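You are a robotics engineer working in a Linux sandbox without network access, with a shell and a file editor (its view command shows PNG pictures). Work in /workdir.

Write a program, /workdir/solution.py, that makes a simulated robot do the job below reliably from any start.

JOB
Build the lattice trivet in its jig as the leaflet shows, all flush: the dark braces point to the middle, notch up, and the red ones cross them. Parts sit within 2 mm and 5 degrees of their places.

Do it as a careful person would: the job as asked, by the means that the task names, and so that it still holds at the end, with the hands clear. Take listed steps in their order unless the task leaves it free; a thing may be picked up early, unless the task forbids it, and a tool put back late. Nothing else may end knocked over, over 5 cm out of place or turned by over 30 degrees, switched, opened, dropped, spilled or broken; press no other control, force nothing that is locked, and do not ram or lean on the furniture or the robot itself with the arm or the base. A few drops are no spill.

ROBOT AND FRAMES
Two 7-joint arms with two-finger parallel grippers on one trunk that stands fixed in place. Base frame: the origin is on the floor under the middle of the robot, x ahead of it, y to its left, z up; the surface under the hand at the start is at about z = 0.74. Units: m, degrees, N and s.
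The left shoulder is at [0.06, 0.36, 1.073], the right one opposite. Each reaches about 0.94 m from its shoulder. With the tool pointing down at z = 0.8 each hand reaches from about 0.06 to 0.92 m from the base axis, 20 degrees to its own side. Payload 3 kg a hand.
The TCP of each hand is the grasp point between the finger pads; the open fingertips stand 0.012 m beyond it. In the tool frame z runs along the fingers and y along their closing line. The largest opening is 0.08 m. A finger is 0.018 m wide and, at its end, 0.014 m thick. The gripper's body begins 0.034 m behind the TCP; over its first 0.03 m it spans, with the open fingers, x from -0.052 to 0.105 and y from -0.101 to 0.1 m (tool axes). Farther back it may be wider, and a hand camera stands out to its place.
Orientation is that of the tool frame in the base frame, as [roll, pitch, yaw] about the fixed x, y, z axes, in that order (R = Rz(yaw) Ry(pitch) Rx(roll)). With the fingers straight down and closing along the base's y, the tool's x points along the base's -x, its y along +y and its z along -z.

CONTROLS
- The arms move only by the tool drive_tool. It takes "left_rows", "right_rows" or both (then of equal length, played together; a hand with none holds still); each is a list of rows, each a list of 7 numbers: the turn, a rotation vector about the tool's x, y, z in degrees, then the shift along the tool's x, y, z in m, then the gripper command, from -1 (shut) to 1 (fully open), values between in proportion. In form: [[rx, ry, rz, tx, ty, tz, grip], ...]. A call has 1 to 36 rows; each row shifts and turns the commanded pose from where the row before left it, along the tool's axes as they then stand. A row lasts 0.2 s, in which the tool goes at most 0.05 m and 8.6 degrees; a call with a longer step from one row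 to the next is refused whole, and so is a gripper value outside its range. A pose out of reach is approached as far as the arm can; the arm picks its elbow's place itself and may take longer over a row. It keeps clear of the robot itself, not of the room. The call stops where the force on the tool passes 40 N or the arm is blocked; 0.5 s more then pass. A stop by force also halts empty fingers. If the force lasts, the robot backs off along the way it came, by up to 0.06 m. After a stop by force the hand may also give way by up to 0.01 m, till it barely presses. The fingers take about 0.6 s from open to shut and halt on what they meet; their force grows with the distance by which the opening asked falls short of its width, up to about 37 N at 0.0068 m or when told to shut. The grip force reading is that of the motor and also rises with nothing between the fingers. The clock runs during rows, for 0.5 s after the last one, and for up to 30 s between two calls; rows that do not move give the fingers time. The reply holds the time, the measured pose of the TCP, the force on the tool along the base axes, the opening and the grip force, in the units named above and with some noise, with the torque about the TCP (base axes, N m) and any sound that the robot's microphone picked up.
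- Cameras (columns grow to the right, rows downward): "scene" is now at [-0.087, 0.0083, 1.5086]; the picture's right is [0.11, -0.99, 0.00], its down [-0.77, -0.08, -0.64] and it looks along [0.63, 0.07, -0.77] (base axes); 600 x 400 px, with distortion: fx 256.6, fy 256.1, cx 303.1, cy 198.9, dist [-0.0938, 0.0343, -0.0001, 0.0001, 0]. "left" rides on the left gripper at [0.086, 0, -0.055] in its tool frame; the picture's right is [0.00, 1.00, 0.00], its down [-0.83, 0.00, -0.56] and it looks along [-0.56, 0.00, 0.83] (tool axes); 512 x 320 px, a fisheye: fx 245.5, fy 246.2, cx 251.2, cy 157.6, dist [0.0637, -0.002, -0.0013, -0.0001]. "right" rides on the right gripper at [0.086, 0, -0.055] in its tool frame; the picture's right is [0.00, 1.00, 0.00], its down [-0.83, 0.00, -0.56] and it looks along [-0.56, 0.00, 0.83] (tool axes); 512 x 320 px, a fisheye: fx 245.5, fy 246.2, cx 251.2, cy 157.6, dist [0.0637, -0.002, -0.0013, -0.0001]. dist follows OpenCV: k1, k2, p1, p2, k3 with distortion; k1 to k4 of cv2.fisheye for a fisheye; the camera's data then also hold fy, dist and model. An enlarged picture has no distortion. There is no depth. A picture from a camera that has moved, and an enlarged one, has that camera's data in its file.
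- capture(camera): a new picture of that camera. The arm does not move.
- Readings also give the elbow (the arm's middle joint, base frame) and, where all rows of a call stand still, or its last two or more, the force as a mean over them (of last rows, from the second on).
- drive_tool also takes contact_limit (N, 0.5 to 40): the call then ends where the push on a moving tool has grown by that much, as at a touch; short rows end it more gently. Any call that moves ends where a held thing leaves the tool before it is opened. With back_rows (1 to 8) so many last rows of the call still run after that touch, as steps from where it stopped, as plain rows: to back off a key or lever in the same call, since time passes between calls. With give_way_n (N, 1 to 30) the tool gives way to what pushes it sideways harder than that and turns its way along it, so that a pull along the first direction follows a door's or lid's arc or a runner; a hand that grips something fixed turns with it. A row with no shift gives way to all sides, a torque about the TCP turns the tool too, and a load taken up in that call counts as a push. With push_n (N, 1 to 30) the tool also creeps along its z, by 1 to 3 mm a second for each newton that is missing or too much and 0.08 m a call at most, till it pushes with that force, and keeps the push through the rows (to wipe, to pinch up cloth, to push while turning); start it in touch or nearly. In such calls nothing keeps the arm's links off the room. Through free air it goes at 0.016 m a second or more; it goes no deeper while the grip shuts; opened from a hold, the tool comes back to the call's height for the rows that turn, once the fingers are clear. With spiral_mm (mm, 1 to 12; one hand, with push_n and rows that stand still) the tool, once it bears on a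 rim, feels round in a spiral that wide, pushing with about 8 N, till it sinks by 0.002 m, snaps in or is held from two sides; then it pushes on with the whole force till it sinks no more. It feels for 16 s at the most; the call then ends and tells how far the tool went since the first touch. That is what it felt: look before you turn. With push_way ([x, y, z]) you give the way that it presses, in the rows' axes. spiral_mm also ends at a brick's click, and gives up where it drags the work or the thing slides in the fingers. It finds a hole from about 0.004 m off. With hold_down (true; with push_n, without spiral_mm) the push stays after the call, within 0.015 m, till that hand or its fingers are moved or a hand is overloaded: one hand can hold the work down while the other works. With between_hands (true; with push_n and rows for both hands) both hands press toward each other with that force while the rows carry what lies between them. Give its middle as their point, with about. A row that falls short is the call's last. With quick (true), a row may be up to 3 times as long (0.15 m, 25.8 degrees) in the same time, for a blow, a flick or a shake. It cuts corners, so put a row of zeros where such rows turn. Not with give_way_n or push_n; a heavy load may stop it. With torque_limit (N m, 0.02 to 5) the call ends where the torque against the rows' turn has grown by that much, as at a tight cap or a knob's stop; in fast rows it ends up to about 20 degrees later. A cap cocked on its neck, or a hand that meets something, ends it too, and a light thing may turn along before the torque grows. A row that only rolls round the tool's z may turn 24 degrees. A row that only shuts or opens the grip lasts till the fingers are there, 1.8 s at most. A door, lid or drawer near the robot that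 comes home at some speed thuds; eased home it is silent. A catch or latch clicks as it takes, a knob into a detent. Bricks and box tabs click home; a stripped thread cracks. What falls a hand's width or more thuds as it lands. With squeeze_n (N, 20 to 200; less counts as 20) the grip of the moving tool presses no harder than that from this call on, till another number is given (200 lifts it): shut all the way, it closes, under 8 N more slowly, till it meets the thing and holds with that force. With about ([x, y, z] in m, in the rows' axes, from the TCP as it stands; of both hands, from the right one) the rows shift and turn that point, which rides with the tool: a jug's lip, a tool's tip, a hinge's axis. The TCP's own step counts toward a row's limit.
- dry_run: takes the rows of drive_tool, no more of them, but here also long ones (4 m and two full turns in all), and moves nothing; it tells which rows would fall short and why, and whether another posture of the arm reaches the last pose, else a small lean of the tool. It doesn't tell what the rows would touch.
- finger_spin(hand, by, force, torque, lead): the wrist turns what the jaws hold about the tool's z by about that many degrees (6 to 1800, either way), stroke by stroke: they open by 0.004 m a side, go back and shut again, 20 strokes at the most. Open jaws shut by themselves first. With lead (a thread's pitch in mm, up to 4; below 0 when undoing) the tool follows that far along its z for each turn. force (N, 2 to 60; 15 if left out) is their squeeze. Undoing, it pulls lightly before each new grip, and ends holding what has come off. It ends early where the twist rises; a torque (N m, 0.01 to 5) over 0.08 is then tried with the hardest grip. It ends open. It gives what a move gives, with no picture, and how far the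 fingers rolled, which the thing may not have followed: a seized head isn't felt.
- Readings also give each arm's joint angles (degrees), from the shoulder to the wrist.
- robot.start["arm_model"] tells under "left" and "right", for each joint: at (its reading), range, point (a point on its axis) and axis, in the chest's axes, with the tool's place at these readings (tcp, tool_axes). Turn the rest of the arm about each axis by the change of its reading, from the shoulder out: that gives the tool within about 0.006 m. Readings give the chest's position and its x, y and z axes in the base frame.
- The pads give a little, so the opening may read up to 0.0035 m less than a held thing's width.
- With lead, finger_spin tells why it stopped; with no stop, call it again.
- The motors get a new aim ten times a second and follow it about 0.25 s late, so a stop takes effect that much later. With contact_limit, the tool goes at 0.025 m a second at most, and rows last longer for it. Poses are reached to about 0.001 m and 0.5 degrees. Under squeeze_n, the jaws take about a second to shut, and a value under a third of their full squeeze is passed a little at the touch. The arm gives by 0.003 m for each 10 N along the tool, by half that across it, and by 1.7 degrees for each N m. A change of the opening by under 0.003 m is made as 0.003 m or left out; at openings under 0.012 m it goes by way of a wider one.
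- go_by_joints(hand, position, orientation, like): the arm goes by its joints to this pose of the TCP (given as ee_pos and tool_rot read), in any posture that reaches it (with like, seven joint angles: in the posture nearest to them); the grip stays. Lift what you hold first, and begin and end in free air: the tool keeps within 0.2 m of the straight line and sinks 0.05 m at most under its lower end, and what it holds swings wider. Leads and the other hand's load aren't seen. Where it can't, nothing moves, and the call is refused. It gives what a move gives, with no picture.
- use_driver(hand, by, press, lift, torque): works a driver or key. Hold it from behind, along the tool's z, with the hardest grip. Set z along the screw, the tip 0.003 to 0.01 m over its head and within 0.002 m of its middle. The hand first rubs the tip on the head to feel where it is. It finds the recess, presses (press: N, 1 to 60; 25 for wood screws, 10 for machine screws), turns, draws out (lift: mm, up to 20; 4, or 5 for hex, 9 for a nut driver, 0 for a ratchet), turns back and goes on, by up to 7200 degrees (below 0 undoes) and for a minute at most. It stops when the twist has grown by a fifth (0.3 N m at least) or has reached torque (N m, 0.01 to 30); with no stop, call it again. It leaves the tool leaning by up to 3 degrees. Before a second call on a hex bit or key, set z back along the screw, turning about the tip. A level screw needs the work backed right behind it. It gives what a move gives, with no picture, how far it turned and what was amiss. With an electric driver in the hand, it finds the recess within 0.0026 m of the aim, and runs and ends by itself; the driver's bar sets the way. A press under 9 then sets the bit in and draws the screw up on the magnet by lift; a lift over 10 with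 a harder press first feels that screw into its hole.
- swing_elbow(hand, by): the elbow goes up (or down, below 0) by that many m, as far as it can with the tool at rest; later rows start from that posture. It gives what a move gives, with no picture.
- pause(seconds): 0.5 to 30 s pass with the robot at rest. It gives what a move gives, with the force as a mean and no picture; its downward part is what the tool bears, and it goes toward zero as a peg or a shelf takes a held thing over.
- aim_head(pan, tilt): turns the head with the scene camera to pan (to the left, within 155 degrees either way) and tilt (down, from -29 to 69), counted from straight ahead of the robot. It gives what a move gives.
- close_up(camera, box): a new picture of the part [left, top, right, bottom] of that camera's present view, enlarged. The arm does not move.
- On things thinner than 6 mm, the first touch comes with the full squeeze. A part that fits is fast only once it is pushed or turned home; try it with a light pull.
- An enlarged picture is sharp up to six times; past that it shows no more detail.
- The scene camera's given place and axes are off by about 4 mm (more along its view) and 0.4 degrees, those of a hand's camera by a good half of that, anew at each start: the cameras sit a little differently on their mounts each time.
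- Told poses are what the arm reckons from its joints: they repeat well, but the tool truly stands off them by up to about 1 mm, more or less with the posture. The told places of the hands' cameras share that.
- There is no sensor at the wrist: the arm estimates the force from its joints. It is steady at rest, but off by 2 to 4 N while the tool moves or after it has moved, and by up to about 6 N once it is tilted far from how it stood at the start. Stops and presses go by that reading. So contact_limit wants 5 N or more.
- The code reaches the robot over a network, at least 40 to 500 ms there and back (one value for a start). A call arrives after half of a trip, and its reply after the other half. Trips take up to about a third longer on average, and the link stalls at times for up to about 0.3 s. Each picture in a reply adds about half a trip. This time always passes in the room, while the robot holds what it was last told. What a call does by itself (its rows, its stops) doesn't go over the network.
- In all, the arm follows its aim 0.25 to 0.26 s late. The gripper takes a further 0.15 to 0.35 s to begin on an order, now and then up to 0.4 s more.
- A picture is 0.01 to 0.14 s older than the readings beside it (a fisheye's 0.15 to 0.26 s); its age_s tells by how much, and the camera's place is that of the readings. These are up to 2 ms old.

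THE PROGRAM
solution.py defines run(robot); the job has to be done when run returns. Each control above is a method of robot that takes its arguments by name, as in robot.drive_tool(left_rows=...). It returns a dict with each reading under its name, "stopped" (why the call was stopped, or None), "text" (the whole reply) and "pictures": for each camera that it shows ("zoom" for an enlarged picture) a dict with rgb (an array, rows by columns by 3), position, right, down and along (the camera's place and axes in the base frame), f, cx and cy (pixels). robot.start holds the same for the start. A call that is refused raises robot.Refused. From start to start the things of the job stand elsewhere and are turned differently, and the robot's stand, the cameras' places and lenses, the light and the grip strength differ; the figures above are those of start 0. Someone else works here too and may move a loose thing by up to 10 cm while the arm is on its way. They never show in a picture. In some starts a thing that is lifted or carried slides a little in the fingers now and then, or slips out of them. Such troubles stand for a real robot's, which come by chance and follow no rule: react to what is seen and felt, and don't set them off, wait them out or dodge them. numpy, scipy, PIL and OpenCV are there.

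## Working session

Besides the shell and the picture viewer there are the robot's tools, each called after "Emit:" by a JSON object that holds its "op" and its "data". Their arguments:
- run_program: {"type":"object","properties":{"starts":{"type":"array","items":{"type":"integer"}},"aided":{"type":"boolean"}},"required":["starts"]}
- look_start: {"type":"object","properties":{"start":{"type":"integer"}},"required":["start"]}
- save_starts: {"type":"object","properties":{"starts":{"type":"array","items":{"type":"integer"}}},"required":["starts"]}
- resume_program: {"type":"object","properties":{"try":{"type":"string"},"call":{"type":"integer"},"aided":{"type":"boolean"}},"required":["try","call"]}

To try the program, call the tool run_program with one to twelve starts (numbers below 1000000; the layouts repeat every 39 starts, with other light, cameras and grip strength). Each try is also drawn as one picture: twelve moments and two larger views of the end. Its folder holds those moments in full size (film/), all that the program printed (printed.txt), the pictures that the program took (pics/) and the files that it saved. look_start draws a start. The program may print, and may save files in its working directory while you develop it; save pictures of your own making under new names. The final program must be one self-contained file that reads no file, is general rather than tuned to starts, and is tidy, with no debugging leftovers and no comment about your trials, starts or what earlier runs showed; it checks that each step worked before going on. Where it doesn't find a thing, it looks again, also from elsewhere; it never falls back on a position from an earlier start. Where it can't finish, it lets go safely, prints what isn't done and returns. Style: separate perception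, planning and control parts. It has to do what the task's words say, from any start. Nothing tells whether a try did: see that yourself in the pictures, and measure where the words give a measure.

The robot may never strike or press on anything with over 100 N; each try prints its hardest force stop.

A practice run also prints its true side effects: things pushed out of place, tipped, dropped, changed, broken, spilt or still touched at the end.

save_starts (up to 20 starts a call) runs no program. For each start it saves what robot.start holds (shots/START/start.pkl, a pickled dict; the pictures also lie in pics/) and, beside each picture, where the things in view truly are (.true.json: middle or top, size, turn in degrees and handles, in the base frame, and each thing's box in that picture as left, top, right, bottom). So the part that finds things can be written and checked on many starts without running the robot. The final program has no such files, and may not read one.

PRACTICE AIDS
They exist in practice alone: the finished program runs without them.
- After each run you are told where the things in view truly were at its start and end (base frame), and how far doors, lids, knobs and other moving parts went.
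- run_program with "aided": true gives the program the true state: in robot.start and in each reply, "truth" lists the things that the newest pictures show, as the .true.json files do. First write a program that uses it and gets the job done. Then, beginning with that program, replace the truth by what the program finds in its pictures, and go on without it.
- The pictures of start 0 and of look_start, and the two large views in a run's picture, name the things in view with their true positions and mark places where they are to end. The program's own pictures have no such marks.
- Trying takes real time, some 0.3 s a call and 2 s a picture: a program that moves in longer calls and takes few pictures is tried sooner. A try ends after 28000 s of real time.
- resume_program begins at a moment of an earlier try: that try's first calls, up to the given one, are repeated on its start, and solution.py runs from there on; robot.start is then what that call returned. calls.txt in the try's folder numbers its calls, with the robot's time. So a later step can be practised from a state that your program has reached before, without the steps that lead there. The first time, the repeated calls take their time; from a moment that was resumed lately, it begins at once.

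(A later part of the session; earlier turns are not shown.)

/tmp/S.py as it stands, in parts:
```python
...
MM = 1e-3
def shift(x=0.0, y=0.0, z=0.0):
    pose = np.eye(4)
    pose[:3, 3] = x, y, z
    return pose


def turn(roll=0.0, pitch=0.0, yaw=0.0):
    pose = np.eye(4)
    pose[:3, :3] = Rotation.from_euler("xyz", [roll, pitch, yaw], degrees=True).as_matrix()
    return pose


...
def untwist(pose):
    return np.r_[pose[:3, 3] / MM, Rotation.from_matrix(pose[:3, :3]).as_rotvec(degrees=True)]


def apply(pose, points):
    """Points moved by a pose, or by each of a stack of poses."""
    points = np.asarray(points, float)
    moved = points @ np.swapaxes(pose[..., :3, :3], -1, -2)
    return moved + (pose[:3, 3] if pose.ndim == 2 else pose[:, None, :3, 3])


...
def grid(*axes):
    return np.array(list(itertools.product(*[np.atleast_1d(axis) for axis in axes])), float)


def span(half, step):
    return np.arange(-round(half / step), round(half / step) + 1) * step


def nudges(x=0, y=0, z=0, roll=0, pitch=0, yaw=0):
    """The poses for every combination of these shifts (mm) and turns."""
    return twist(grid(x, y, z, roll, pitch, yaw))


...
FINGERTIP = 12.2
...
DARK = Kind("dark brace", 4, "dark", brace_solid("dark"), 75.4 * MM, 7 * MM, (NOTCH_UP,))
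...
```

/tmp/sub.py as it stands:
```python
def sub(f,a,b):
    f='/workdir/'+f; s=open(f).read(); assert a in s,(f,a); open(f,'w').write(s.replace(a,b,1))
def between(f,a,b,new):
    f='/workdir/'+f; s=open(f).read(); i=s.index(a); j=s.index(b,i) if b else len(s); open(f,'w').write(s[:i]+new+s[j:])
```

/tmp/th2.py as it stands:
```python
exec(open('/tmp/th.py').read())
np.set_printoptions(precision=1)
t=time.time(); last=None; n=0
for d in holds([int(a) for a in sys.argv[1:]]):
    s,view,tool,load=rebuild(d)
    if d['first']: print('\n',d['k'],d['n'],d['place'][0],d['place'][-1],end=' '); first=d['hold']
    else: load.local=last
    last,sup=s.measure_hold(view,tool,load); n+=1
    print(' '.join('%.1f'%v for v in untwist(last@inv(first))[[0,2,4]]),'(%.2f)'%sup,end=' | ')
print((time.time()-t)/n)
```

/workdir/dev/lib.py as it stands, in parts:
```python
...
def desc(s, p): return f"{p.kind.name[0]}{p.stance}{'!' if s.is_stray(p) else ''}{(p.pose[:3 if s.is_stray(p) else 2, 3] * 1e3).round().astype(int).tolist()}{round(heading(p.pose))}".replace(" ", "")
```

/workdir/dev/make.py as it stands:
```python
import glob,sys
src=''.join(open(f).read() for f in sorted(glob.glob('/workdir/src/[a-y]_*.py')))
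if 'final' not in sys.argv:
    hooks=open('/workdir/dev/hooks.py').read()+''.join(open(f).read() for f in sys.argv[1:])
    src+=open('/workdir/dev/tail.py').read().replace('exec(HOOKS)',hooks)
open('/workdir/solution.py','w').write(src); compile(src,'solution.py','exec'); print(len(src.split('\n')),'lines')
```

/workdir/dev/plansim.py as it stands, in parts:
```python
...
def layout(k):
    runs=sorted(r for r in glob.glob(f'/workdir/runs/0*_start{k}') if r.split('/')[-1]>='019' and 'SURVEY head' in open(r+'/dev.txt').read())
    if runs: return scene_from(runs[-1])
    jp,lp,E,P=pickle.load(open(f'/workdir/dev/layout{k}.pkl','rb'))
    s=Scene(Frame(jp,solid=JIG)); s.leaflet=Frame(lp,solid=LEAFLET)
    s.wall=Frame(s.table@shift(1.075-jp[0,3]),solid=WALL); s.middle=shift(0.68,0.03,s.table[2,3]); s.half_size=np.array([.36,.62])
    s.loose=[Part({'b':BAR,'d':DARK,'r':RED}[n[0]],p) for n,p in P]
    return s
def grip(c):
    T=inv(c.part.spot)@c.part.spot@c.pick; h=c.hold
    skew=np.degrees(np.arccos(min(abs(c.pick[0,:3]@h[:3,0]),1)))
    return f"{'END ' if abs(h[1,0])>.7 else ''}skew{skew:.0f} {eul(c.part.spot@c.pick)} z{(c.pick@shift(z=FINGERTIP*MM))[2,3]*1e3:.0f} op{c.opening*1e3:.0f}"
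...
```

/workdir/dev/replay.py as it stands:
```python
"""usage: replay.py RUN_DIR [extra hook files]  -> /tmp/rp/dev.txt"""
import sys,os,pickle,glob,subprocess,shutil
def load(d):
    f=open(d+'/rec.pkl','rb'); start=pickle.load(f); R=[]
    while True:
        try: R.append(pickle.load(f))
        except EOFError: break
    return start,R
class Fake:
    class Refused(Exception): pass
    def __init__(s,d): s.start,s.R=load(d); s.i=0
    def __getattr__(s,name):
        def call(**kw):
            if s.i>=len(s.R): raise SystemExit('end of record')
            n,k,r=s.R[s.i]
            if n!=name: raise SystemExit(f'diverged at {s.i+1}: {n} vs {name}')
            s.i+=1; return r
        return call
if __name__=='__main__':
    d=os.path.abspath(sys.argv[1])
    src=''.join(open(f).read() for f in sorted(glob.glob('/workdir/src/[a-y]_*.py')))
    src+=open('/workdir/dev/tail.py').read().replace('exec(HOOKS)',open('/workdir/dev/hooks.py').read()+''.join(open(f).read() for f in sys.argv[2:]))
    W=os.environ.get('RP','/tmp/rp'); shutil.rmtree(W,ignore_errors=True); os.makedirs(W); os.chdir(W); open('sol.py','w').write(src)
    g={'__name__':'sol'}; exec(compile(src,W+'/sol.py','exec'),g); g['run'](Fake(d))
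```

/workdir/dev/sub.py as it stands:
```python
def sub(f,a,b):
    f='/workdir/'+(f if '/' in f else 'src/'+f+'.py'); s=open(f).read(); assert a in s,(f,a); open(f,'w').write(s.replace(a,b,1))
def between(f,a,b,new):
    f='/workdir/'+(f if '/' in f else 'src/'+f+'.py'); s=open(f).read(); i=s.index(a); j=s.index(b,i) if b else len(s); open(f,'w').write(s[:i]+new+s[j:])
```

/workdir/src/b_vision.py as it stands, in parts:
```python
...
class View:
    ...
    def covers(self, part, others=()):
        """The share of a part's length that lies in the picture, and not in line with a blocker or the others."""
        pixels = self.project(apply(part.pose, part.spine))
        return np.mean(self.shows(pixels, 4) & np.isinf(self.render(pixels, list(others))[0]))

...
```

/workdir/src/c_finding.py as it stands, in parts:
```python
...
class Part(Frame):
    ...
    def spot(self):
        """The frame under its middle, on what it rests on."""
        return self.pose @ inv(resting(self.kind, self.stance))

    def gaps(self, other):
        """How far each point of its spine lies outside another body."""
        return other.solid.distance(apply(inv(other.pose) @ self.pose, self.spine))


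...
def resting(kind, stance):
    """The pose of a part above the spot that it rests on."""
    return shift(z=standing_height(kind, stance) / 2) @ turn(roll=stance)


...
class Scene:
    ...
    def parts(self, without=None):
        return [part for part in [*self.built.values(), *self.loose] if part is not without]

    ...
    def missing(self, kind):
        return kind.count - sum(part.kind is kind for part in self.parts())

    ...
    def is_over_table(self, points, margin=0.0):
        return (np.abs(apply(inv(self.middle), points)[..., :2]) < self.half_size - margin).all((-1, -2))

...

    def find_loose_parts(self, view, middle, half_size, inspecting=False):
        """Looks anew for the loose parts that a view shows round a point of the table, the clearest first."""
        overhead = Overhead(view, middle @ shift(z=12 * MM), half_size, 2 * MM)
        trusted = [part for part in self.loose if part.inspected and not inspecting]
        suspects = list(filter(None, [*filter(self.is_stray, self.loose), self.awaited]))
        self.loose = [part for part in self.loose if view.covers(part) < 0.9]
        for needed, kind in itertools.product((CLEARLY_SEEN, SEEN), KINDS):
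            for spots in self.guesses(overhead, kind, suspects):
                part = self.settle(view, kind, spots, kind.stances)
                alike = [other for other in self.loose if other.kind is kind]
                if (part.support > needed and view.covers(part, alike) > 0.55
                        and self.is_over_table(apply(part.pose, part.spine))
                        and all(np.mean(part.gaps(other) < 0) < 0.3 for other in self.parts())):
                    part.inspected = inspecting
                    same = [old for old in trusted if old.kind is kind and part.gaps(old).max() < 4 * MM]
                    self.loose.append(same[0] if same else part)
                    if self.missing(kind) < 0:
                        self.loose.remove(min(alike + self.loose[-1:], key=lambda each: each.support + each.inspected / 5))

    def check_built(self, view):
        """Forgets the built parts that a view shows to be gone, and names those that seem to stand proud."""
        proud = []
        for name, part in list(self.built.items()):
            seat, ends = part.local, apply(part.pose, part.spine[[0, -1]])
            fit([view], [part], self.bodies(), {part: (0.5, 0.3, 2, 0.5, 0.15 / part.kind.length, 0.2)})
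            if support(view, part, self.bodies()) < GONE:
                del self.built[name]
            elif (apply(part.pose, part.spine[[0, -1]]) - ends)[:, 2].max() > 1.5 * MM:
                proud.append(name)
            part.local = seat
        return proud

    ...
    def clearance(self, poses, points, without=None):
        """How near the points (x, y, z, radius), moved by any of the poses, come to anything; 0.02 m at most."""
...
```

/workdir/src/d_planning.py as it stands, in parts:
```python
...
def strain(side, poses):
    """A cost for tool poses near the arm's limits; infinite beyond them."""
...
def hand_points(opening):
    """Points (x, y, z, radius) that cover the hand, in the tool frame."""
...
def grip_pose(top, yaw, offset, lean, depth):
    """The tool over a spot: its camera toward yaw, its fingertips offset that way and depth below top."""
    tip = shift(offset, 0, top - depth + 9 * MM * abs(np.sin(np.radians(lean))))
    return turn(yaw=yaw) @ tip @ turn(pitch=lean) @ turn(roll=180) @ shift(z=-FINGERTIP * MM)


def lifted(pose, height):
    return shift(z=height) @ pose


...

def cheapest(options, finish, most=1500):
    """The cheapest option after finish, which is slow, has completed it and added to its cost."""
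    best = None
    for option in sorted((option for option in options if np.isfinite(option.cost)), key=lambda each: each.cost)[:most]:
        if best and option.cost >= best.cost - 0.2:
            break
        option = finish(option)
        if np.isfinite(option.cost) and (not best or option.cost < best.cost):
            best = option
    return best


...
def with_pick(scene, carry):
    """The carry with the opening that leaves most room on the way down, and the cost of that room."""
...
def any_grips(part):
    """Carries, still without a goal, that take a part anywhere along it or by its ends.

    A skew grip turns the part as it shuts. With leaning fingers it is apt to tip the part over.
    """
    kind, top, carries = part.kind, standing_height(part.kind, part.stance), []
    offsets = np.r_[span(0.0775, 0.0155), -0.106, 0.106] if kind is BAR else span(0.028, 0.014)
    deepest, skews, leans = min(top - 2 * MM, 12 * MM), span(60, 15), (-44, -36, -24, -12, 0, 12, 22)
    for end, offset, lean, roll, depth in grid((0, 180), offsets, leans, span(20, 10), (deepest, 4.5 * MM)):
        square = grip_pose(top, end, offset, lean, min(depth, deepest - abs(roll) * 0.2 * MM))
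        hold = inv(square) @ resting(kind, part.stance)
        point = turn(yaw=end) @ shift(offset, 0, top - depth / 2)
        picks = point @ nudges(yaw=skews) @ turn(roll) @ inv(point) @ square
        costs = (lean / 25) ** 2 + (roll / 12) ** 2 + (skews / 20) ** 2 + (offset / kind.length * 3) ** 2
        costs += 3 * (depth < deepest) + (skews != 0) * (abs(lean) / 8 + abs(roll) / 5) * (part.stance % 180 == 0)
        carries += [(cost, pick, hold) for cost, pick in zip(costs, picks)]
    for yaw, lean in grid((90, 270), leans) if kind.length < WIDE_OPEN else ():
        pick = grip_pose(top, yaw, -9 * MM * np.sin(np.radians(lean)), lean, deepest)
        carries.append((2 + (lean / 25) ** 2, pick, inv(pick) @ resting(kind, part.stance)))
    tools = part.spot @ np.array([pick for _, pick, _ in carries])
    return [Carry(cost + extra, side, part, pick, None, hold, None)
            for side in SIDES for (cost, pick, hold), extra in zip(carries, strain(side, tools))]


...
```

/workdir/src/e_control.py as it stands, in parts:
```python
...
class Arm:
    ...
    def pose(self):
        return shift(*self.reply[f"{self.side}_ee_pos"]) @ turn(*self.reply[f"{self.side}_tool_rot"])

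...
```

```bash
cd /workdir; cat > /tmp/t.py <<'E'
import sys; sys.path.insert(0,'/workdir/dev')
from plansim import *
for k in (1,7):
    s=layout(k); part=max((p for p in s.loose if p.kind is DARK),key=lambda p:p.pose[0,3]); s.loose=[part]
    print(k,desc(s,part),untwist(s.leaflet.pose),apply(s.leaflet.pose,[[0,-.211,0]]))
    cs=[c for c in any_grips(part) if np.isfinite(c.cost)]; print(len(cs))
    out=[]
    for c in cs:
        d=with_pick(s,c); T=part.spot@c.pick
        out.append((d.cost,c.cost,float(strain(c.side,T)),d,s.clearance([T,lifted(T,.02),lifted(T,.049)],hand_points(d.opening))))
    for o in sorted(out,key=lambda o:o[0])[:14]: print('  %.1f %.1f %.1f'%o[:3],grip(o[3]),'off %.0f'%(o[3].pick@shift(z=FINGERTIP*MM))[0,3].__mul__(1e3),'cl %.1f'%(o[4]*1e3))
    print('  cheapest:')
    for o in sorted(out,key=lambda o:o[1])[:14]: print('  %.1f %.1f %.1f'%o[:3],grip(o[3]),'off %.0f'%(o[3].pick@shift(z=FINGERTIP*MM))[0,3].__mul__(1e3),'cl %.1f'%(o[4]*1e3))
E
python3 /tmp/t.py
```

```text
1 d0[935,-282]-64 [838.141  12.631 740.9     0.      0.      1.455] [[ 0.843 -0.198  0.741]]
350
  19.9 19.4 3.1 skew30 [-158, -22, -43] z16 op26 off 14 cl 3.5
  20.3 18.3 2.7 skew45 [-168, -35, -26] z12 op40 off 28 cl 1.2
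  22.0 21.5 1.7 skew30 [-156, -34, -48] z18 op26 off 29 cl 3.5
  22.1 20.9 2.3 skew45 [-168, -35, -26] z18 op46 off 28 cl 2.3
  22.3 20.0 3.2 skew60 [180, -36, -4] z10 op55 off 28 cl 0.8
  22.9 20.4 1.6 skew60 [180, -44, -4] z11 op55 off 28 cl 0.6
  22.9 21.4 1.8 skew45 [-159, 21, -101] z16 op36 off -28 cl 1.7
  23.2 21.7 3.0 skew45 [-159, 21, -101] z16 op36 off -14 cl 1.7
  23.9 22.4 0.6 skew45 [-156, -34, -33] z18 op36 off 15 cl 1.7
  24.0 22.5 2.7 skew60 [180, -36, -4] z18 op65 off 28 cl 1.7
  24.7 24.6 3.1 skew60 [168, -35, 63] z18 op59 off -14 cl 4.8
  24.9 24.8 2.3 skew60 [-168, -35, -11] z18 op59 off 28 cl 4.8
  25.1 25.1 1.5 skew60 [166, -43, 66] z19 op59 off -15 cl 5.0
  25.2 23.0 1.1 skew60 [180, -44, -4] z19 op65 off 28 cl 0.9
  cheapest:
  inf 7.7 3.0 skew0 [159, 21, 108] z12 op23 off -28 cl -8.2
  inf 7.8 2.8 skew0 [-158, -22, -73] z13 op23 off -28 cl -7.7
  inf 9.2 3.1 skew0 [-156, -34, -78] z14 op23 off -28 cl -9.1
  inf 10.6 2.8 skew0 [159, 21, 108] z16 op23 off -28 cl -8.6
  inf 10.6 2.7 skew0 [-158, -22, -73] z16 op23 off -28 cl -9.1
  inf 12.0 2.9 skew0 [-156, -34, -78] z18 op23 off -28 cl -8.4
  inf 12.9 1.0 skew30 [-168, -35, -41] z12 op36 off -14 cl -9.0
  inf 13.2 1.2 skew45 [180, -36, -19] z10 op46 off -14 cl -8.1
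  inf 13.3 2.1 skew15 [159, 21, 123] z12 op29 off -14 cl -8.2
  inf 13.3 0.5 skew30 [-168, -35, -41] z12 op36 off -28 cl -8.8
  inf 13.3 1.7 skew15 [-158, -22, -58] z13 op29 off -14 cl -8.1
  inf 13.3 3.2 skew30 [180, -36, -34] z10 op36 off -28 cl -13.5
  inf 13.3 2.2 skew30 [180, -44, -34] z11 op36 off -14 cl -8.5
  inf 13.3 1.2 skew15 [159, 21, 123] z12 op29 off -28 cl -8.9
7 d0[924,-281]-61 [899.974   9.561 733.061   0.      0.      1.758] [[ 0.906 -0.201  0.733]]
566
  10.4 8.8 2.4 skew0 [-160, -11, -65] z14 op23 off -14 cl 1.6
  10.4 8.8 2.4 skew0 [160, 11, 115] z14 op23 off -14 cl 1.6
  10.7 10.4 3.4 skew0 [-158, -22, -69] z16 op23 off 14 cl 3.9
  12.1 12.0 0.1 skew45 [180, -36, -16] z10 op46 off -14 cl 5.0
  13.0 12.9 0.0 skew45 [180, -36, -16] z10 op46 off -28 cl 5.0
  13.0 12.3 2.1 skew45 [180, -24, -16] z9 op46 off -28 cl 3.2
  13.9 12.8 0.0 skew30 [-168, -35, -38] z12 op26 off -28 cl 2.4
  14.1 14.0 0.0 skew45 [180, -44, -16] z11 op46 off -14 cl 5.0
  14.3 12.1 0.5 skew45 [180, -36, -16] z10 op46 off 0 cl 0.8
  14.6 13.0 3.1 skew45 [180, 22, 164] z8 op46 off -28 cl 1.6
  14.9 14.9 1.7 skew45 [180, -24, -16] z16 op46 off -28 cl 6.9
  15.0 15.0 0.0 skew45 [180, -36, -16] z18 op46 off -14 cl 6.2
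  15.0 14.9 0.0 skew45 [180, -44, -16] z11 op46 off -28 cl 5.0
  15.1 14.9 0.3 skew45 [180, -36, -16] z18 op46 off 0 cl 4.7
  cheapest:
  inf 5.2 1.3 skew0 [159, 21, 112] z12 op23 off -14 cl -5.2
  inf 5.2 1.2 skew0 [-158, -22, -69] z13 op23 off -14 cl -5.2
  inf 5.4 0.6 skew0 [159, 21, 112] z12 op23 off -28 cl -7.1
  inf 5.5 0.5 skew0 [-158, -22, -69] z13 op23 off -28 cl -7.2
  inf 5.7 1.5 skew0 [-160, -11, -65] z11 op23 off -28 cl -7.0
  inf 5.7 1.5 skew0 [160, 11, 115] z11 op23 off -28 cl -7.0
  inf 5.9 2.2 skew0 [-158, -22, -69] z13 op23 off 0 cl -1.6
  inf 5.9 2.6 skew0 [-160, -11, -65] z11 op23 off -14 cl -0.2
  inf 5.9 2.6 skew0 [160, 11, 115] z11 op23 off -14 cl -0.2
  inf 5.9 2.4 skew0 [159, 21, 112] z12 op23 off 0 cl 0.2
  inf 6.2 1.0 skew0 [-156, -34, -75] z14 op23 off -14 cl -6.8
  inf 6.5 0.4 skew0 [-156, -34, -75] z14 op23 off -28 cl -7.9
  inf 6.7 1.8 skew0 [-156, -34, -75] z14 op23 off -0 cl -7.4
  inf 7.6 1.4 skew0 [-153, -41, -79] z15 op23 off -14 cl -7.6
```

```bash
cd /workdir; cat > /tmp/e.py <<'E'
exec(open('/workdir/dev/sub.py').read())
between('d_planning','    deepest, skews, leans = min(','    for yaw, lean in grid((90, 270)','''    depths = np.unique(np.minimum(np.array([4.5, 6.5, 9, 12]) * MM, top - 2 * MM))
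    skews, leans = span(60, 15), (-44, -36, -24, -12, 0, 12, 22)
    for end, offset, lean, roll, depth in grid((0, 180), offsets, leans, span(20, 10), depths):
        if depth + abs(roll) * 0.35 * MM > top - MM:
            continue
        square = grip_pose(top, end, offset, lean, depth)
        hold = inv(square) @ resting(kind, part.stance)
        point = turn(yaw=end) @ shift(offset, 0, top - depth / 2)
        picks = point @ nudges(yaw=skews) @ turn(roll) @ inv(point) @ square
        shallow = ((depths[-1] - depth) / (4.5 * MM)) ** 2
        costs = (lean / 25) ** 2 + (roll / 12) ** 2 + (skews / 20) ** 2 + (offset / kind.length * 3) ** 2 + shallow
        costs += (skews != 0) * (abs(lean) / 8 + abs(roll) / 5 + shallow) * (part.stance % 180 == 0)
        carries += [(cost, pick, hold) for cost, pick in zip(costs, picks)]
''')
sub('d_planning','lean, deepest)','lean, depths[-1])')
sub('d_planning','most=1500','most=4000')
E
python3 /tmp/e.py && python3 dev/make.py; (python3 dev/plansim.py 1 2 6 > /tmp/a.txt 2>&1 &  python3 dev/plansim.py 7 19 > /tmp/b.txt 2>&1; wait); cat /tmp/a.txt /tmp/b.txt; (python3 /tmp/ts.py 3 5 6 > /tmp/a.txt 2>&1 & python3 /tmp/th2.py 3 5 > /tmp/b.txt 2>&1; wait); cut -c1-420 /tmp/a.txt; cut -c1-200 /tmp/b.txt
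```

```text
1880 lines
1 11s l0.4 r0.3 r0.3 r0.4 l0.3 l0.4 l1.0 l1.4 r2.6 r0.4 
     F d0[796,-167]87 r 3.4 skew0 [169, -24, 91] z12 op23
     r0.3 
     F d0[935,-282]-64 r 21.2 skew45 [-168, -35, -26] z13 op40
     r0.3 l2.6 l2.7 l2.7 l2.7
2 6s r0.3 r0.3 
     F b0[892,-300]-74 r 4.0 skew0 [-170, -12, -76] z10 op18
     r0.3 NONE 
6 10s r0.3 r0.3 r0.3 r0.3 l0.3 l0.4 l1.0 l1.9 r0.5 r0.4 r3.3 
     F d0[880,-284]15 r 6.5 skew0 [180, -44, 15] z14 op23
     r0.3 l2.6 l2.7 l2.7 l2.7
7 4s l3.2* r0.3* r0.4 r0.4 l0.4 l0.8 l1.7* l1.0 r8.3* r3.2 r1.5 
     F d0[924,-281]-61 r 10.7 skew0 [160, 11, 115] z14 op23
     r0.3 l2.8 
     F r180[688,368]-5 l 0.4 skew0 [180, 0, 175] z5 op23
     r9.9 l2.7 l3.6
19 9s l0.9 l0.4 r0.4* r0.4 l0.4 l0.4 l1.0 l1.0 
     F d0[798,-134]-90 r 0.5 skew0 [180, 0, -90] z5 op23
     l0.4 
     F d0[807,-388]35 r 0.6 skew0 [180, 0, -145] z5 op23
     l6.9 r9.4 
     F d0[896,-178]79 r 5.6 END skew0 [180, -36, -11] z10 op80
     r0.3 l2.7 l4.5 l2.7 
     F r180[919,364]-18 l 2.4 skew0 [180, 22, 162] z8 op23
     l2.7
3 10 13s err [ 0.  -1.1 -2.   0.1 -0.  -0.1] table [372. 583.] leaf [169.1 -77.6  -0.2] jig 0.96 [0, 0, 0]
     r180[797,299]-7(0.99) r180[657,382]2(0.99) r180[598,327]-9(0.99) r180[531,402]-10(0.97) b180[617,193]4(0.96) b180[624,244]-4(0.76) b180[576,152]-4(0.82) b180[628,281]-2(0.75) b0[640,-300]85(0.92) b0[439,-30]75(0.94) b0[480,-367]60(0.93) b0[857,-427]55(0.90) d0[726,-256]-78(0.97) d0[686,-257]-89(0.97) d0[706,-366]-91(0.97) d0[742,-381]-76(0.96)
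3 238 12s err [ 1.   0.3 -0.2  0.2 -0.1 -0.1] table [373. 582.] leaf [168.9 -77.6  -0.3] jig 0.93 [0, 1, 0]
     r180[598,327]-9(0.99) r180[657,381]2(0.99) r180[797,299]-7(0.98) r180[531,402]-10(0.97) b180[617,193]4(0.95) d0[726,-255]-78(0.97) d0[686,-257]-89(0.94) d0[706,-365]-91(0.97) d0[741,-380]-76(0.97)
     built [0.93 0.92 0.92 0.93 0.97 0.93] 6 [] 6
3 266 11s err [ 1.2  0.4 -0.2  0.2 -0.1 -0.1] table [376. 582.] leaf [168.9 -77.5  -0.3] jig 0.94 [0, 1, 0]
     r180[598,327]-9(0.99) r180[797,299]-7(0.98) r180[657,381]2(0.00) r180[531,402]-10(0.97) b180[436,-68]-90(0.77) d0[726,-255]-78(0.97) d0[706,-365]-91(0.97) d0[741,-380]-76(0.97) d180![647,376,759]2(0.98)
     built [0.93 0.93 0.92 0.93 0.97 0.94] 6 [] 6
3 377 10s err [ 0.4  1.3  0.9  0.2 -0.  -0.1] table [372. 580.] leaf [169.4 -78.   -0.2] jig 0.92 [0, 1, 0]
     r180[797,299]-7(0.98) r180[657,380]2(0.99) r180[598,326]-9(0.99) r180[531,401]-10(0.96) d0[726,-255]-78(0.96)
     built [0.89 0.91 0.88 0.92 0.93 0.8  0.61 0.94 0.83 0.89] 10 [] 10
5 10 15s err [-0.7 -1.2 10.9  0.1  0.  -0.3] table [373. 583.] leaf [152.8  48.6   2.4] jig 0.95 [0, 0, 0]
     r180[820,410]9(0.99) r180[679,454]11(0.98) r180[620,386]-14(0.97) r180[723,391]-18(0.99) b180[728,346]0(0.78) b180[730,286]1(0.87) b0[450,-204]87(0.97) b180[734,250]0(0.83) b180[693,217]5(0.95) b0[720,-253]87(0.96) b0[661,-243]77(0.96) b0[613,-106]-3(0.90) d0[786,-395]-77(0.95) d0[792,-161]62(0.95) d0[861,-201]78(0.98) d0[852,-278]-24(0.94)
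5 117 12s err [-1.5 -2.3 10.7  0.   0.1 -0.3] table [372. 583.] leaf [156.1  48.6   2.1] jig 0.95 [0, 0, 0]
     r180[820,410]9(0.00) r180[679,454]11(0.98) r180[620,387]-14(0.97) r180[723,391]-18(0.99) b180[728,346]1(0.78) b180[730,285]1(0.84) b180[735,250]0(0.84) b180[693,217]5(0.97) b0[719,-253]87(0.94) b0![692,-127,763]87(0.88) d0[786,-395]-77(0.96) d0[792,-161]62(0.96) d0[861,-201]78(0.98) d180![800,401,766]9(0.94)
     built [0.96 0.96] 2 [] 2
6 10 11s err [-0.1  2.  -1.9 -0.1  0.1 -0.2] table [372. 583.] leaf [163.4 -76.7   0.3] jig 0.94 [0, 0, 0]
     r180[643,456]12(0.97) r180[479,378]5(0.96) r180[824,390]1(0.00) r180[683,381]-5(0.98) b180[613,339]-6(0.84) b180[528,245]-1(0.80) b180[697,296]-2(0.76) b0[653,-263]-88(0.94) b180[624,190]1(0.93) b0[609,-273]-85(0.93) b0[568,-261]87(0.91) b0[477,-242]78(0.95) d0[688,-174]-92(0.97) d0[720,-298]85(0.97) d0[722,-187]83(0.97) d180![815,386,756]1(0.97)
6 220 8s err [ 0.5  2.4 -0.8 -0.1  0.1 -0.3] table [372. 583.] leaf [163.5 -76.3   0.4] jig 0.92 [0, 0, 0]
     r180[643,456]12(0.97) r180[823,390]1(0.97) r180[479,378]5(0.96) r180[683,381]-5(0.98) b180[632,190]1(0.91) d0[720,-297]85(0.96) d0[688,-173]-92(0.97) d0[722,-186]83(0.97) d0[878,-286]15(0.90)
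     built [0.95 0.93 0.93 0.9  0.91 0.92 0.62] 7 [] 7
6 266 9s err [ 0.4  3.4  0.2 -0.   0.1 -0.3] table [372. 582.] leaf [163.6 -76.5   0.4] jig 0.93 [0, 0, 0]
     r180[479,377]5(0.95) r180[643,456]12(0.00) r180[823,389]1(0.97) r180[683,381]-5(0.98) d0[720,-297]85(0.96) d0[688,-173]88(0.96) d0[722,-186]83(0.97) b0![646,128,769]0(0.58) d180![632,449,761]13(0.99)
     built [0.96 0.96 0.96 0.92 0.94 0.95 0.66] 7 [] 7
6 276 9s err [ 0.9  3.2  0.1 -0.   0.1 -0.3] table [372. 582.] leaf [163.6 -76.4   0.4] jig 0.93 [0, 0, 0]
     r180[643,456]12(0.97) r180[478,377]5(0.96) r180[823,390]1(0.97) r180[683,381]-5(0.98) d0[720,-297]85(0.96) d0[688,-173]88(0.96) d0[722,-186]83(0.97) d0[878,-286]15(0.90) b0![646,128,769]0(0.60)
     built [0.96 0.96 0.96 0.92 0.94 0.95 0.66] 7 [] 7

 3 44 l 1 -0.2 0.1 -0.2 (0.94) | -0.2 0.0 -0.2 (0.77) | 0.3 -0.3 -0.7 (0.83) | -0.4 -0.4 0.0 (0.73) | 
 3 70 l 2 0.1 0.1 -0.2 (0.94) | 0.6 -0.4 0.2 (0.81) | 0.3 -0.3 1.5 (0.89) | 0.5 -0.6 1.9 (0.82) | 0.6 -0.7 1.7 (0.78) | 
 3 102 l 3 -0.1 -0.2 -0.2 (0.93) | 0.1 -0.4 -0.1 (0.83) | 0.6 -0.8 -1.1 (0.76) | -0.5 -0.7 -0.2 (0.75) | 
 3 129 l 4 0.1 0.3 -0.1 (0.94) | 0.2 0.2 -0.1 (0.78) | 0.2 0.1 0.2 (0.77) | 
 3 156 u 1 -0.2 0.1 -0.1 (0.76) | -0.2 0.2 -0.2 (0.93) | -0.1 0.1 -0.2 (0.92) | 
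 3 179 u 2 0.0 0.1 -0.1 (0.85) | -0.0 0.1 -0.3 (0.93) | 0.2 -0.1 -0.2 (0.90) | 
 3 201 u 3 0.2 0.2 -0.1 (0.95) | -0.0 0.4 -0.2 (0.77) | 0.2 -1.4 2.5 (0.90) | 0.1 -1.6 2.8 (0.88) | 0.1 -1.6 3.0 (0.89) | 0.1 -1.7 3.1 (0.88) | 
 3 252 u 3 -0.1 0.0 -0.3 (0.98) | 
 3 278 u 4 -0.0 0.1 -0.0 (0.82) | -0.1 0.1 -0.0 (0.91) | 0.0 0.2 -0.1 (0.79) | 
 3 299 d 1 0.0 -0.2 -0.0 (0.97) | 0.1 -0.2 0.0 (0.95) | 0.2 -0.3 0.1 (0.97) | 
 3 322 d 2 -0.3 0.0 -0.1 (0.78) | -0.4 0.1 -0.1 (0.77) | -0.1 -0.0 -0.1 (0.92) | 
 3 345 d 3 -0.4 0.7 0.1 (0.95) | -0.5 0.8 0.0 (0.94) | -0.4 0.8 -0.1 (0.95) | 
 3 404 d 4 -0.4 0.2 -0.1 (0.91) | -0.4 0.2 0.0 (0.90) | -0.5 -0.1 4.4 (0.73) | -0.9 0.2 4.2 (0.92) | -1.1 0.3 4.2 (0.82) | -1.0 0.3 4.0 (0.79) | 
 3 436 r 1 0.1 -0.3 -0.3 (0.92) | 0.1 -0.4 -0.3 (0.95) | -0.1 -0.2 -0.4 (0.88) | 
 3 461 r 2 -0.1 -0.2 -0.2 (0.99) | 
 3 486 r 2 0.1 0.9 0.2 (0.97) | 
 3 509 r 2 0.1 -0.1 -0.2 (0.90) | 0.3 -0.2 -0.1 (0.93) | 0.1 -0.2 -0.1 (0.88) | 
 3 535 r 3 0.0 -0.1 -0.3 (0.84) | -0.0 -0.1 -0.3 (0.95) | -0.2 0.1 -0.4 (0.93) | 
 3 558 r 4 0.2 -0.1 -0.2 (0.80) | 0.2 -0.1 -0.3 (0.83) | 0.1 -0.1 -0.2 (0.91) | 0.2 -0.1 -0.2 (0.93) | 
 3 608 r 4 -0.6 -0.6 -0.3 (0.92) | -1.0 -0.5 -0.4 (0.89) | -1.2 -0.2 -0.6 (0.87) | 
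 5 41 l 1 -0.4 0.4 2.7 (0.89) | 0.0 0.1 2.7 (0.84) | 0.4 -0.1 2.8 (0.82) | 0.4 -0.3 2.5 (0.83) | 
 5 71 l 2 -0.4 0.2 -0.1 (0.92) | 0.1 -0.1 0.1 (0.82) | 0.7 -0.7 -0.8 (0.82) | -0.3 -0.5 0.4 (0.82) | 
 5 128 l 3 0.0 -0.3 0.1 (0.76) | 3.4 -9.8 8.3 (0.49) | 1.12937619527181
```

```bash
cd /workdir; cat > /tmp/e.py <<'E'
exec(open('/workdir/dev/sub.py').read())
between('c_finding','''                alike = [other for other''','    def check_built','''                if part.support > needed and self.is_plausible(view, part):
                    part.inspected = inspecting
                    same = [old for old in trusted if old.kind is kind and part.gaps(old).max() < 4 * MM]
                    self.loose.append(same[0] if same else part)
                if self.missing(kind) < 0:
                    alike = [each for each in self.loose if each.kind is kind]
                    self.loose.remove(min(alike, key=lambda each: each.support + 0.2 * each.inspected))

''')
sub('c_finding','''    def find_loose_parts(''','''    def is_plausible(self, view, part):
        """Whether a newly seen part lies over the table and in sight, and neither in nor right before another."""
        def clashes(other):
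            return np.mean(part.gaps(other) < 0) > 0.3 or view.covers(other, [part]) < 0.3 * view.covers(other)

        return (self.is_over_table(apply(part.pose, part.spine)) and view.covers(part, self.loose) > 0.55
                and not any(map(clashes, self.parts())))

    def find_loose_parts(''')
E
python3 /tmp/e.py && python3 dev/make.py; (python3 /tmp/ts.py 3 5 > /tmp/a.txt 2>&1 & python3 /tmp/ts.py 6 7 > /tmp/b.txt 2>&1; wait); cut -c1-420 /tmp/a.txt /tmp/b.txt
```

```text
1886 lines
3 10 14s err [ 0.  -1.1 -2.   0.1 -0.  -0.1] table [372. 583.] leaf [169.1 -77.6  -0.2] jig 0.96 [0, 0, 0]
     r180[797,299]-7(0.99) r180[657,382]2(0.99) r180[598,327]-9(0.99) r180[531,402]-10(0.97) b180[617,193]4(0.96) b180[624,244]-4(0.76) b180[576,152]-4(0.82) b180[628,281]-2(0.75) b0[640,-300]85(0.92) b0[439,-30]75(0.94) b0[480,-367]60(0.93) b0[857,-427]55(0.90) d0[726,-256]-78(0.97) d0[686,-257]-89(0.97) d0[706,-366]-91(0.97) d0[742,-381]-76(0.96)
3 238 12s err [ 1.   0.3 -0.2  0.2 -0.1 -0.1] table [373. 582.] leaf [168.9 -77.6  -0.3] jig 0.93 [0, 1, 0]
     r180[598,327]-9(0.99) r180[657,381]2(0.99) r180[797,299]-7(0.98) r180[531,402]-10(0.97) b180[617,193]4(0.95) d0[726,-255]-78(0.97) d0[686,-257]-89(0.94) d0[706,-365]-91(0.97) d0[741,-380]-76(0.97)
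     built [0.93 0.92 0.92 0.93 0.97 0.93] 6 [] 6
3 266 12s err [ 1.2  0.4 -0.2  0.2 -0.1 -0.1] table [376. 582.] leaf [168.9 -77.5  -0.3] jig 0.94 [0, 1, 0]
     r180[598,327]-9(0.99) r180[797,299]-7(0.98) r180[657,381]2(0.99) r180[531,402]-10(0.97) b180[436,-68]-90(0.77) d0[726,-255]-78(0.97) d0[686,-257]-89(0.94) d0[706,-365]-91(0.97) d0[741,-380]-76(0.97)
     built [0.93 0.93 0.92 0.93 0.97 0.94] 6 [] 6
3 377 10s err [ 0.4  1.3  0.9  0.2 -0.  -0.1] table [372. 580.] leaf [169.4 -78.   -0.2] jig 0.92 [0, 1, 0]
     r180[797,299]-7(0.98) r180[657,380]2(0.99) r180[598,326]-9(0.99) r180[531,401]-10(0.96) d0[726,-255]-78(0.96)
     built [0.89 0.91 0.88 0.92 0.93 0.8  0.61 0.94 0.83 0.89] 10 [] 10
5 10 14s err [-0.7 -1.2 10.9  0.1  0.  -0.3] table [373. 583.] leaf [152.8  48.6   2.4] jig 0.95 [0, 0, 0]
     r180[820,410]9(0.99) r180[679,454]11(0.98) r180[620,386]-14(0.97) r180[723,391]-18(0.99) b180[728,346]0(0.78) b180[730,286]1(0.87) b0[450,-204]87(0.97) b180[734,250]0(0.83) b180[693,217]5(0.95) b0[720,-253]87(0.96) b0[661,-243]77(0.96) b0[613,-106]-3(0.90) d0[786,-395]-77(0.95) d0[792,-161]62(0.95) d0[861,-201]78(0.98) d0[852,-278]-24(0.94)
5 117 13s err [-1.5 -2.3 10.7  0.   0.1 -0.3] table [372. 583.] leaf [156.1  48.6   2.1] jig 0.95 [0, 0, 0]
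     r180[820,410]9(0.98) r180[679,454]11(0.98) r180[620,387]-14(0.97) r180[723,391]-18(0.99) b180[728,346]1(0.78) b180[730,285]1(0.84) b180[735,250]0(0.84) b180[693,217]5(0.97) b0[719,-253]87(0.94) b0![692,-127,763]87(0.88) d0[786,-395]-77(0.96) d0[792,-161]62(0.96) d0[861,-201]78(0.98) d0[852,-278]-24(0.93)
     built [0.96 0.96] 2 [] 2
6 10 14s err [-0.1  2.  -1.9 -0.1  0.1 -0.2] table [372. 583.] leaf [163.4 -76.7   0.3] jig 0.94 [0, 0, 0]
     r180[643,456]12(0.97) r180[479,378]5(0.96) r180[824,390]1(0.97) r180[683,381]-5(0.98) b180[613,339]-6(0.84) b180[528,245]-1(0.80) b180[697,296]-2(0.76) b0[653,-263]-88(0.94) b180[624,190]1(0.93) b0[609,-273]-85(0.93) b0[568,-261]87(0.91) b0[477,-242]78(0.95) d0[688,-174]-92(0.97) d0[720,-298]85(0.97) d0[722,-187]83(0.97) d0[878,-287]15(0.90)
6 220 11s err [ 0.5  2.4 -0.8 -0.1  0.1 -0.3] table [372. 583.] leaf [163.5 -76.3   0.4] jig 0.92 [0, 0, 0]
     r180[643,456]12(0.97) r180[823,390]1(0.97) r180[479,378]5(0.96) r180[683,381]-5(0.98) b180[632,190]1(0.91) d0[720,-297]85(0.96) d0[688,-173]-92(0.97) d0[722,-186]83(0.97) d0[878,-286]15(0.90)
     built [0.95 0.93 0.93 0.9  0.91 0.92 0.62] 7 [] 7
6 266 12s err [ 0.4  3.4  0.2 -0.   0.1 -0.3] table [372. 582.] leaf [163.6 -76.5   0.4] jig 0.93 [0, 0, 0]
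     r180[479,377]5(0.95) r180[643,456]12(0.97) r180[823,389]1(0.97) r180[683,381]-5(0.98) d0[720,-297]85(0.96) d0[688,-173]88(0.96) d0[722,-186]83(0.97) d0[878,-286]15(0.90) b0![646,128,769]0(0.58)
     built [0.96 0.96 0.96 0.92 0.94 0.95 0.66] 7 [] 7
6 276 13s err [ 0.9  3.2  0.1 -0.   0.1 -0.3] table [372. 582.] leaf [163.6 -76.4   0.4] jig 0.93 [0, 0, 0]
     r180[643,456]12(0.97) r180[478,377]5(0.96) r180[823,390]1(0.97) r180[683,381]-5(0.98) d0[720,-297]85(0.96) d0[688,-173]88(0.96) d0[722,-186]83(0.97) d0[878,-286]15(0.90) b0![646,128,769]0(0.60)
     built [0.96 0.96 0.96 0.92 0.94 0.95 0.66] 7 [] 7
7 10 15s err [  0.4  -2.8 -10.1  -0.1  -0.3   0.1] table [375. 583.] leaf [168.8 -19.4   1.4] jig 0.96 [0, 0, 0]
     r180[858,434]37(0.96) r180[570,281]0(0.98) r180[683,374]-5(0.98) r180[637,436]-22(0.98) b0[631,-214]-70(0.90) b0[526,-187]-85(0.95) b180[774,291]8(0.90) b180[673,223]-1(0.78) b180[735,250]0(0.79) b0[713,-346]-84(0.93) b0[755,-246]-90(0.93) d0[916,-274]-61(0.94) d0[832,-189]65(0.97) d0[783,-233]86(0.98) d0[778,-426]35(0.97) b180[719,335]2(0.74)
7 85 13s err [  1.2  -4.8 -10.7  -0.2  -0.3   0.1] table [373. 583.] leaf [168.2 -19.3   1.3] jig 0.96 [0, 0, 0]
     r180[858,434]37(0.97) r180[570,281]0(0.98) r180[683,374]-5(0.98) r180[637,436]-22(0.98) b180[719,335]2(0.75) b0[631,-216]-69(0.90) b180[774,291]8(0.92) b180[673,223]-1(0.80) b180[735,250]0(0.78) b0[713,-346]-84(0.94) b0[754,-246]-90(0.93) d0[915,-274]-61(0.94) d0[832,-189]65(0.97) d0[782,-233]86(0.98) d0[778,-426]36(0.97)
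     built [0.96] 1 [] 1
7 190 10s err [  1.6  -5.4 -11.1  -0.3  -0.4   0.1] table [373. 583.] leaf [168.2 -19.3   1.3] jig 0.96 [0, 0, 0]
     r180[858,434]37(0.97) r180[570,281]0(0.98) r180[683,375]-5(0.98) r180[637,436]-22(0.98) b180[774,291]8(0.93) b180[673,223]-1(0.81) b180[734,251]0(0.79) d0[915,-274]-61(0.94) d0[778,-426]36(0.97) d0[832,-189]65(0.97) d0[783,-233]86(0.97) b180[719,336]2(0.74)
     built [0.96 0.95 0.93 0.94] 4 [] 4
7 272 9s err [ 2.4 -4.1 -8.9 -0.2 -0.4  0.1] table [373. 582.] leaf [168.1 -18.9   1.4] jig 0.93 [0, 0, 0]
     r180[858,434]37(0.97) r180[570,281]0(0.98) r180[682,374]-5(0.98) r180[637,436]-22(0.98) d0[915,-273]-61(0.94) d0[832,-189]65(0.97) d0[778,-425]36(0.96) d0[783,-232]86(0.96) b180[719,335]2(0.72)
     built [0.97 0.96 0.94 0.93 0.94 0.95 0.69] 7 [] 7
```

Emit:
{"op": "run_program", "data": {"starts": [8,9,10,11,12,13,14,15,16,17,18,19]}}

```text
start 8: the program ran to its end; ended at 1126 s after 573 calls; force stops 0; side effects: none; picture: runs/020_start8/film.png
truly, at the start (base frame, m): 
truly, at the end (base frame, m): lattice bar middle [0.656, 0.135, 0.76], turned -90.0 degrees; lattice bar middle [0.625, 0.166, 0.761], turned 0.0 degrees; dark brace middle [0.687, 0.197, 0.76], turned -135.0 degrees; red brace middle [0.563, 0.074, 0.76], turned -46.0 degrees; lattice bar middle [0.718, 0.135, 0.76], turned 90.0 degrees; lattice bar middle [0.625, 0.105, 0.761], turned 0.0 degrees; dark brace middle [0.687, 0.073, 0.76], turned -45.0 degrees; red brace middle [0.687, 0.197, 0.76], turned -45.0 degrees; lattice bar middle [0.594, 0.135, 0.76], turned -90.0 degrees; lattice bar middle [0.625, 0.228, 0.761], turned 0.0 degrees; dark brace middle [0.563, 0.073, 0.76], turned 45.0 degrees; red brace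 middle [0.564, 0.197, 0.76], turned 45.0 degrees; lattice bar middle [0.532, 0.135, 0.76], turned -90.0 degrees; lattice bar middle [0.625, 0.042, 0.761], turned 0.0 degrees; dark brace middle [0.564, 0.197, 0.76], turned -45.0 degrees; red brace middle [0.687, 0.074, 0.76], turned 45.0 degrees

start 9: the program ran to its end; ended at 1244 s after 612 calls; force stops 0; side effects: none; picture: runs/020_start9/film.png
truly, at the start (base frame, m): 
truly, at the end (base frame, m):

start 10: the program ran to its end; ended at 1300 s after 651 calls; force stops 1, the hardest at 40 N; side effects: none; picture: runs/020_start10/film.png
truly, at the start (base frame, m): 
truly, at the end (base frame, m):

start 11: the program ran to its end; ended at 1008 s after 544 calls; force stops 0; side effects: none; picture: runs/020_start11/film.png
truly, at the start (base frame, m): 
truly, at the end (base frame, m): lattice bar middle [0.656, 0.135, 0.76], turned -90.0 degrees; lattice bar middle [0.625, 0.166, 0.761], turned 0.0 degrees; dark brace middle [0.687, 0.197, 0.76], turned -135.0 degrees; red brace middle [0.688, 0.197, 0.76], turned -45.0 degrees; lattice bar middle [0.594, 0.135, 0.76], turned -90.0 degrees; lattice bar middle [0.625, 0.042, 0.761], turned 0.0 degrees; dark brace middle [0.563, 0.074, 0.76], turned 45.0 degrees; red brace middle [0.688, 0.073, 0.76], turned 45.0 degrees; lattice bar middle [0.532, 0.135, 0.76], turned -90.0 degrees; lattice bar middle [0.625, 0.104, 0.761], turned 0.0 degrees; dark brace middle [0.563, 0.197, 0.76], turned -45.0 degrees; red brace middle [0.563, 0.074, 0.76], turned -45.0 degrees; lattice bar middle [0.718, 0.135, 0.76], turned -90.0 degrees; lattice bar middle [0.625, 0.228,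 0.761], turned 0.0 degrees; dark brace middle [0.688, 0.073, 0.76], turned -45.0 degrees; red brace middle [0.564, 0.197, 0.76], turned 45.0 degrees

start 12: the program ran to its end; ended at 1304 s after 645 calls; force stops 0; side effects: none; picture: runs/020_start12/film.png
truly, at the start (base frame, m): 
truly, at the end (base frame, m):

start 13: the program ran to its end; ended at 1320 s after 629 calls; force stops 1, the hardest at 40 N; side effects: none; picture: runs/020_start13/film.png
truly, at the start (base frame, m): lattice bar middle [0.375, -0.065, 0.748], turned -120.0 degrees; lattice bar middle [0.621, 0.225, 0.749], turned 1.0 degrees; dark brace middle [0.698, -0.169, 0.748], turned 86.0 degrees; red brace middle [0.539, 0.408, 0.748], turned -9.0 degrees; lattice bar middle [0.519, -0.276, 0.748], turned -113.0 degrees; lattice bar middle [0.635, 0.25, 0.749], turned 0.0 degrees; dark brace middle [0.695, -0.303, 0.748], turned -86.0 degrees; red brace middle [0.555, 0.358, 0.748], turned -16.0 degrees; lattice bar middle [0.629, -0.254, 0.748], turned -110.0 degrees; lattice bar middle [0.717, 0.28, 0.749], turned 0.0 degrees; dark brace middle [0.747, -0.271, 0.748], turned -137.0 degrees; red brace middle [0.707, 0.418, 0.748], turned -31.0 degrees; lattice bar middle [0.885, -0.375, 0.748], turned 51.0 degrees; lattice bar middle [0.629, 0.307, 0.749], turned 0.0 degrees; dark brace middle [0.642, -0.416, 0.748], turned -93.0 degrees; red brace middle [0.77, 0.345, 0.748], turned 17.0 degrees
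truly, at the end (base frame, m):

start 14: the program ran to its end; ended at 898 s after 499 calls; force stops 0; side effects: none; picture: runs/020_start14/film.png
truly, at the start (base frame, m): 
truly, at the end (base frame, m):

start 15: the program ran to its end; ended at 1273 s after 676 calls; force stops 1, the hardest at 40 N; side effects: none; picture: runs/020_start15/film.png
truly, at the start (base frame, m): 
truly, at the end (base frame, m): lattice bar middle [0.756, 0.035, 0.76], turned -90.0 degrees; lattice bar middle [0.725, -0.058, 0.761], turned -180.0 degrees; dark brace middle [0.787, -0.027, 0.76], turned -45.0 degrees; red brace middle [0.787, -0.026, 0.76], turned -135.0 degrees; lattice bar middle [0.694, 0.035, 0.76], turned -90.0 degrees; lattice bar middle [0.725, 0.128, 0.761], turned 0.0 degrees; dark brace middle [0.787, 0.097, 0.76], turned -135.0 degrees; red brace middle [0.787, 0.097, 0.76], turned -45.0 degrees; lattice bar middle [0.818, 0.035, 0.76], turned 90.0 degrees; lattice bar middle [0.725, 0.066, 0.761], turned -180.0 degrees; dark brace middle [0.663, 0.097, 0.76], turned -45.0 degrees; red brace middle [0.663, 0.097, 0.76], turned 45.0 degrees; lattice bar middle [0.632, 0.035, 0.76], turned -90.0 degrees; lattice bar middle [0.725, 0.004, 0.761], turned -180.0 degrees; dark brace middle [0.663, -0.027, 0.76], turned 45.0 degrees; red brace middle [0.663, -0.027, 0.76], turned 135.0 degrees

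start 16: the program ran to its end; ended at 1253 s after 619 calls; force stops 0; side effects: none; picture: runs/020_start16/film.png
truly, at the start (base frame, m): 
truly, at the end (base frame, m):

start 17: the program ran to its end; ended at 1489 s after 751 calls; force stops 1, the hardest at 40 N; side effects: none; picture: runs/020_start17/film.png
truly, at the start (base frame, m): lattice bar middle [0.614, -0.181, 0.748], turned -91.0 degrees; lattice bar middle [0.655, 0.253, 0.749], turned 4.0 degrees; dark brace middle [0.698, -0.107, 0.748], turned -80.0 degrees; red brace middle [0.462, 0.435, 0.748], turned 4.0 degrees; lattice bar middle [0.539, -0.219, 0.748], turned -75.0 degrees; lattice bar middle [0.655, 0.295, 0.749], turned -5.0 degrees; dark brace middle [0.699, -0.204, 0.748], turned -103.0 degrees; red brace middle [0.566, 0.423, 0.748], turned 4.0 degrees; lattice bar middle [0.343, -0.029, 0.748], turned -112.0 degrees; lattice bar middle [0.582, 0.349, 0.749], turned 2.0 degrees; dark brace middle [0.743, -0.151, 0.748], turned -83.0 degrees; red brace middle [0.82, 0.342, 0.748], turned 5.0 degrees; lattice bar middle [0.654, -0.183, 0.748], turned -86.0 degrees; lattice bar middle [0.611, 0.387, 0.749], turned 4.0 degrees; dark brace middle [0.861, -0.241, 0.748], turned -28.0 degrees; red brace middle [0.82, 0.419, 0.748], turned -20.0 degrees
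truly, at the end (base frame, m):

start 18: the program ran to its end; ended at 1267 s after 599 calls; force stops 0; side effects: none; picture: runs/020_start18/film.png
truly, at the start (base frame, m): 
truly, at the end (base frame, m):

start 19: the program ran to its end; ended at 1592 s after 807 calls; force stops 0; side effects: none; picture: runs/020_start19/film.png
truly, at the start (base frame, m): 
truly, at the end (base frame, m): lattice bar middle [0.756, 0.085, 0.76], turned -90.0 degrees; lattice bar middle [0.725, 0.116, 0.761], turned 0.0 degrees; dark brace middle [0.787, 0.147, 0.76], turned 45.0 degrees; red brace middle [0.787, 0.147, 0.76], turned 135.0 degrees; lattice bar middle [0.694, 0.085, 0.76], turned -90.0 degrees; lattice bar middle [0.725, -0.008, 0.761], turned 180.0 degrees; dark brace middle [0.663, 0.147, 0.76], turned 135.0 degrees; red brace middle [0.787, 0.023, 0.76], turned 45.0 degrees; lattice bar middle [0.818, 0.085, 0.76], turned -90.0 degrees; lattice bar middle [0.725, 0.178, 0.761], turned 0.0 degrees; dark brace middle [0.787, 0.023, 0.76], turned 135.0 degrees; red brace middle [0.663, 0.023, 0.76], turned 134.0 degrees; lattice bar middle [0.632, 0.085, 0.76], turned -90.0 degrees; lattice bar middle [0.725, 0.054, 0.761], turned 180.0 degrees; dark brace middle [0.663, 0.023, 0.76], turned -135.0 degrees; red brace middle [0.663, 0.147, 0.76], turned 45.0 degrees
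```

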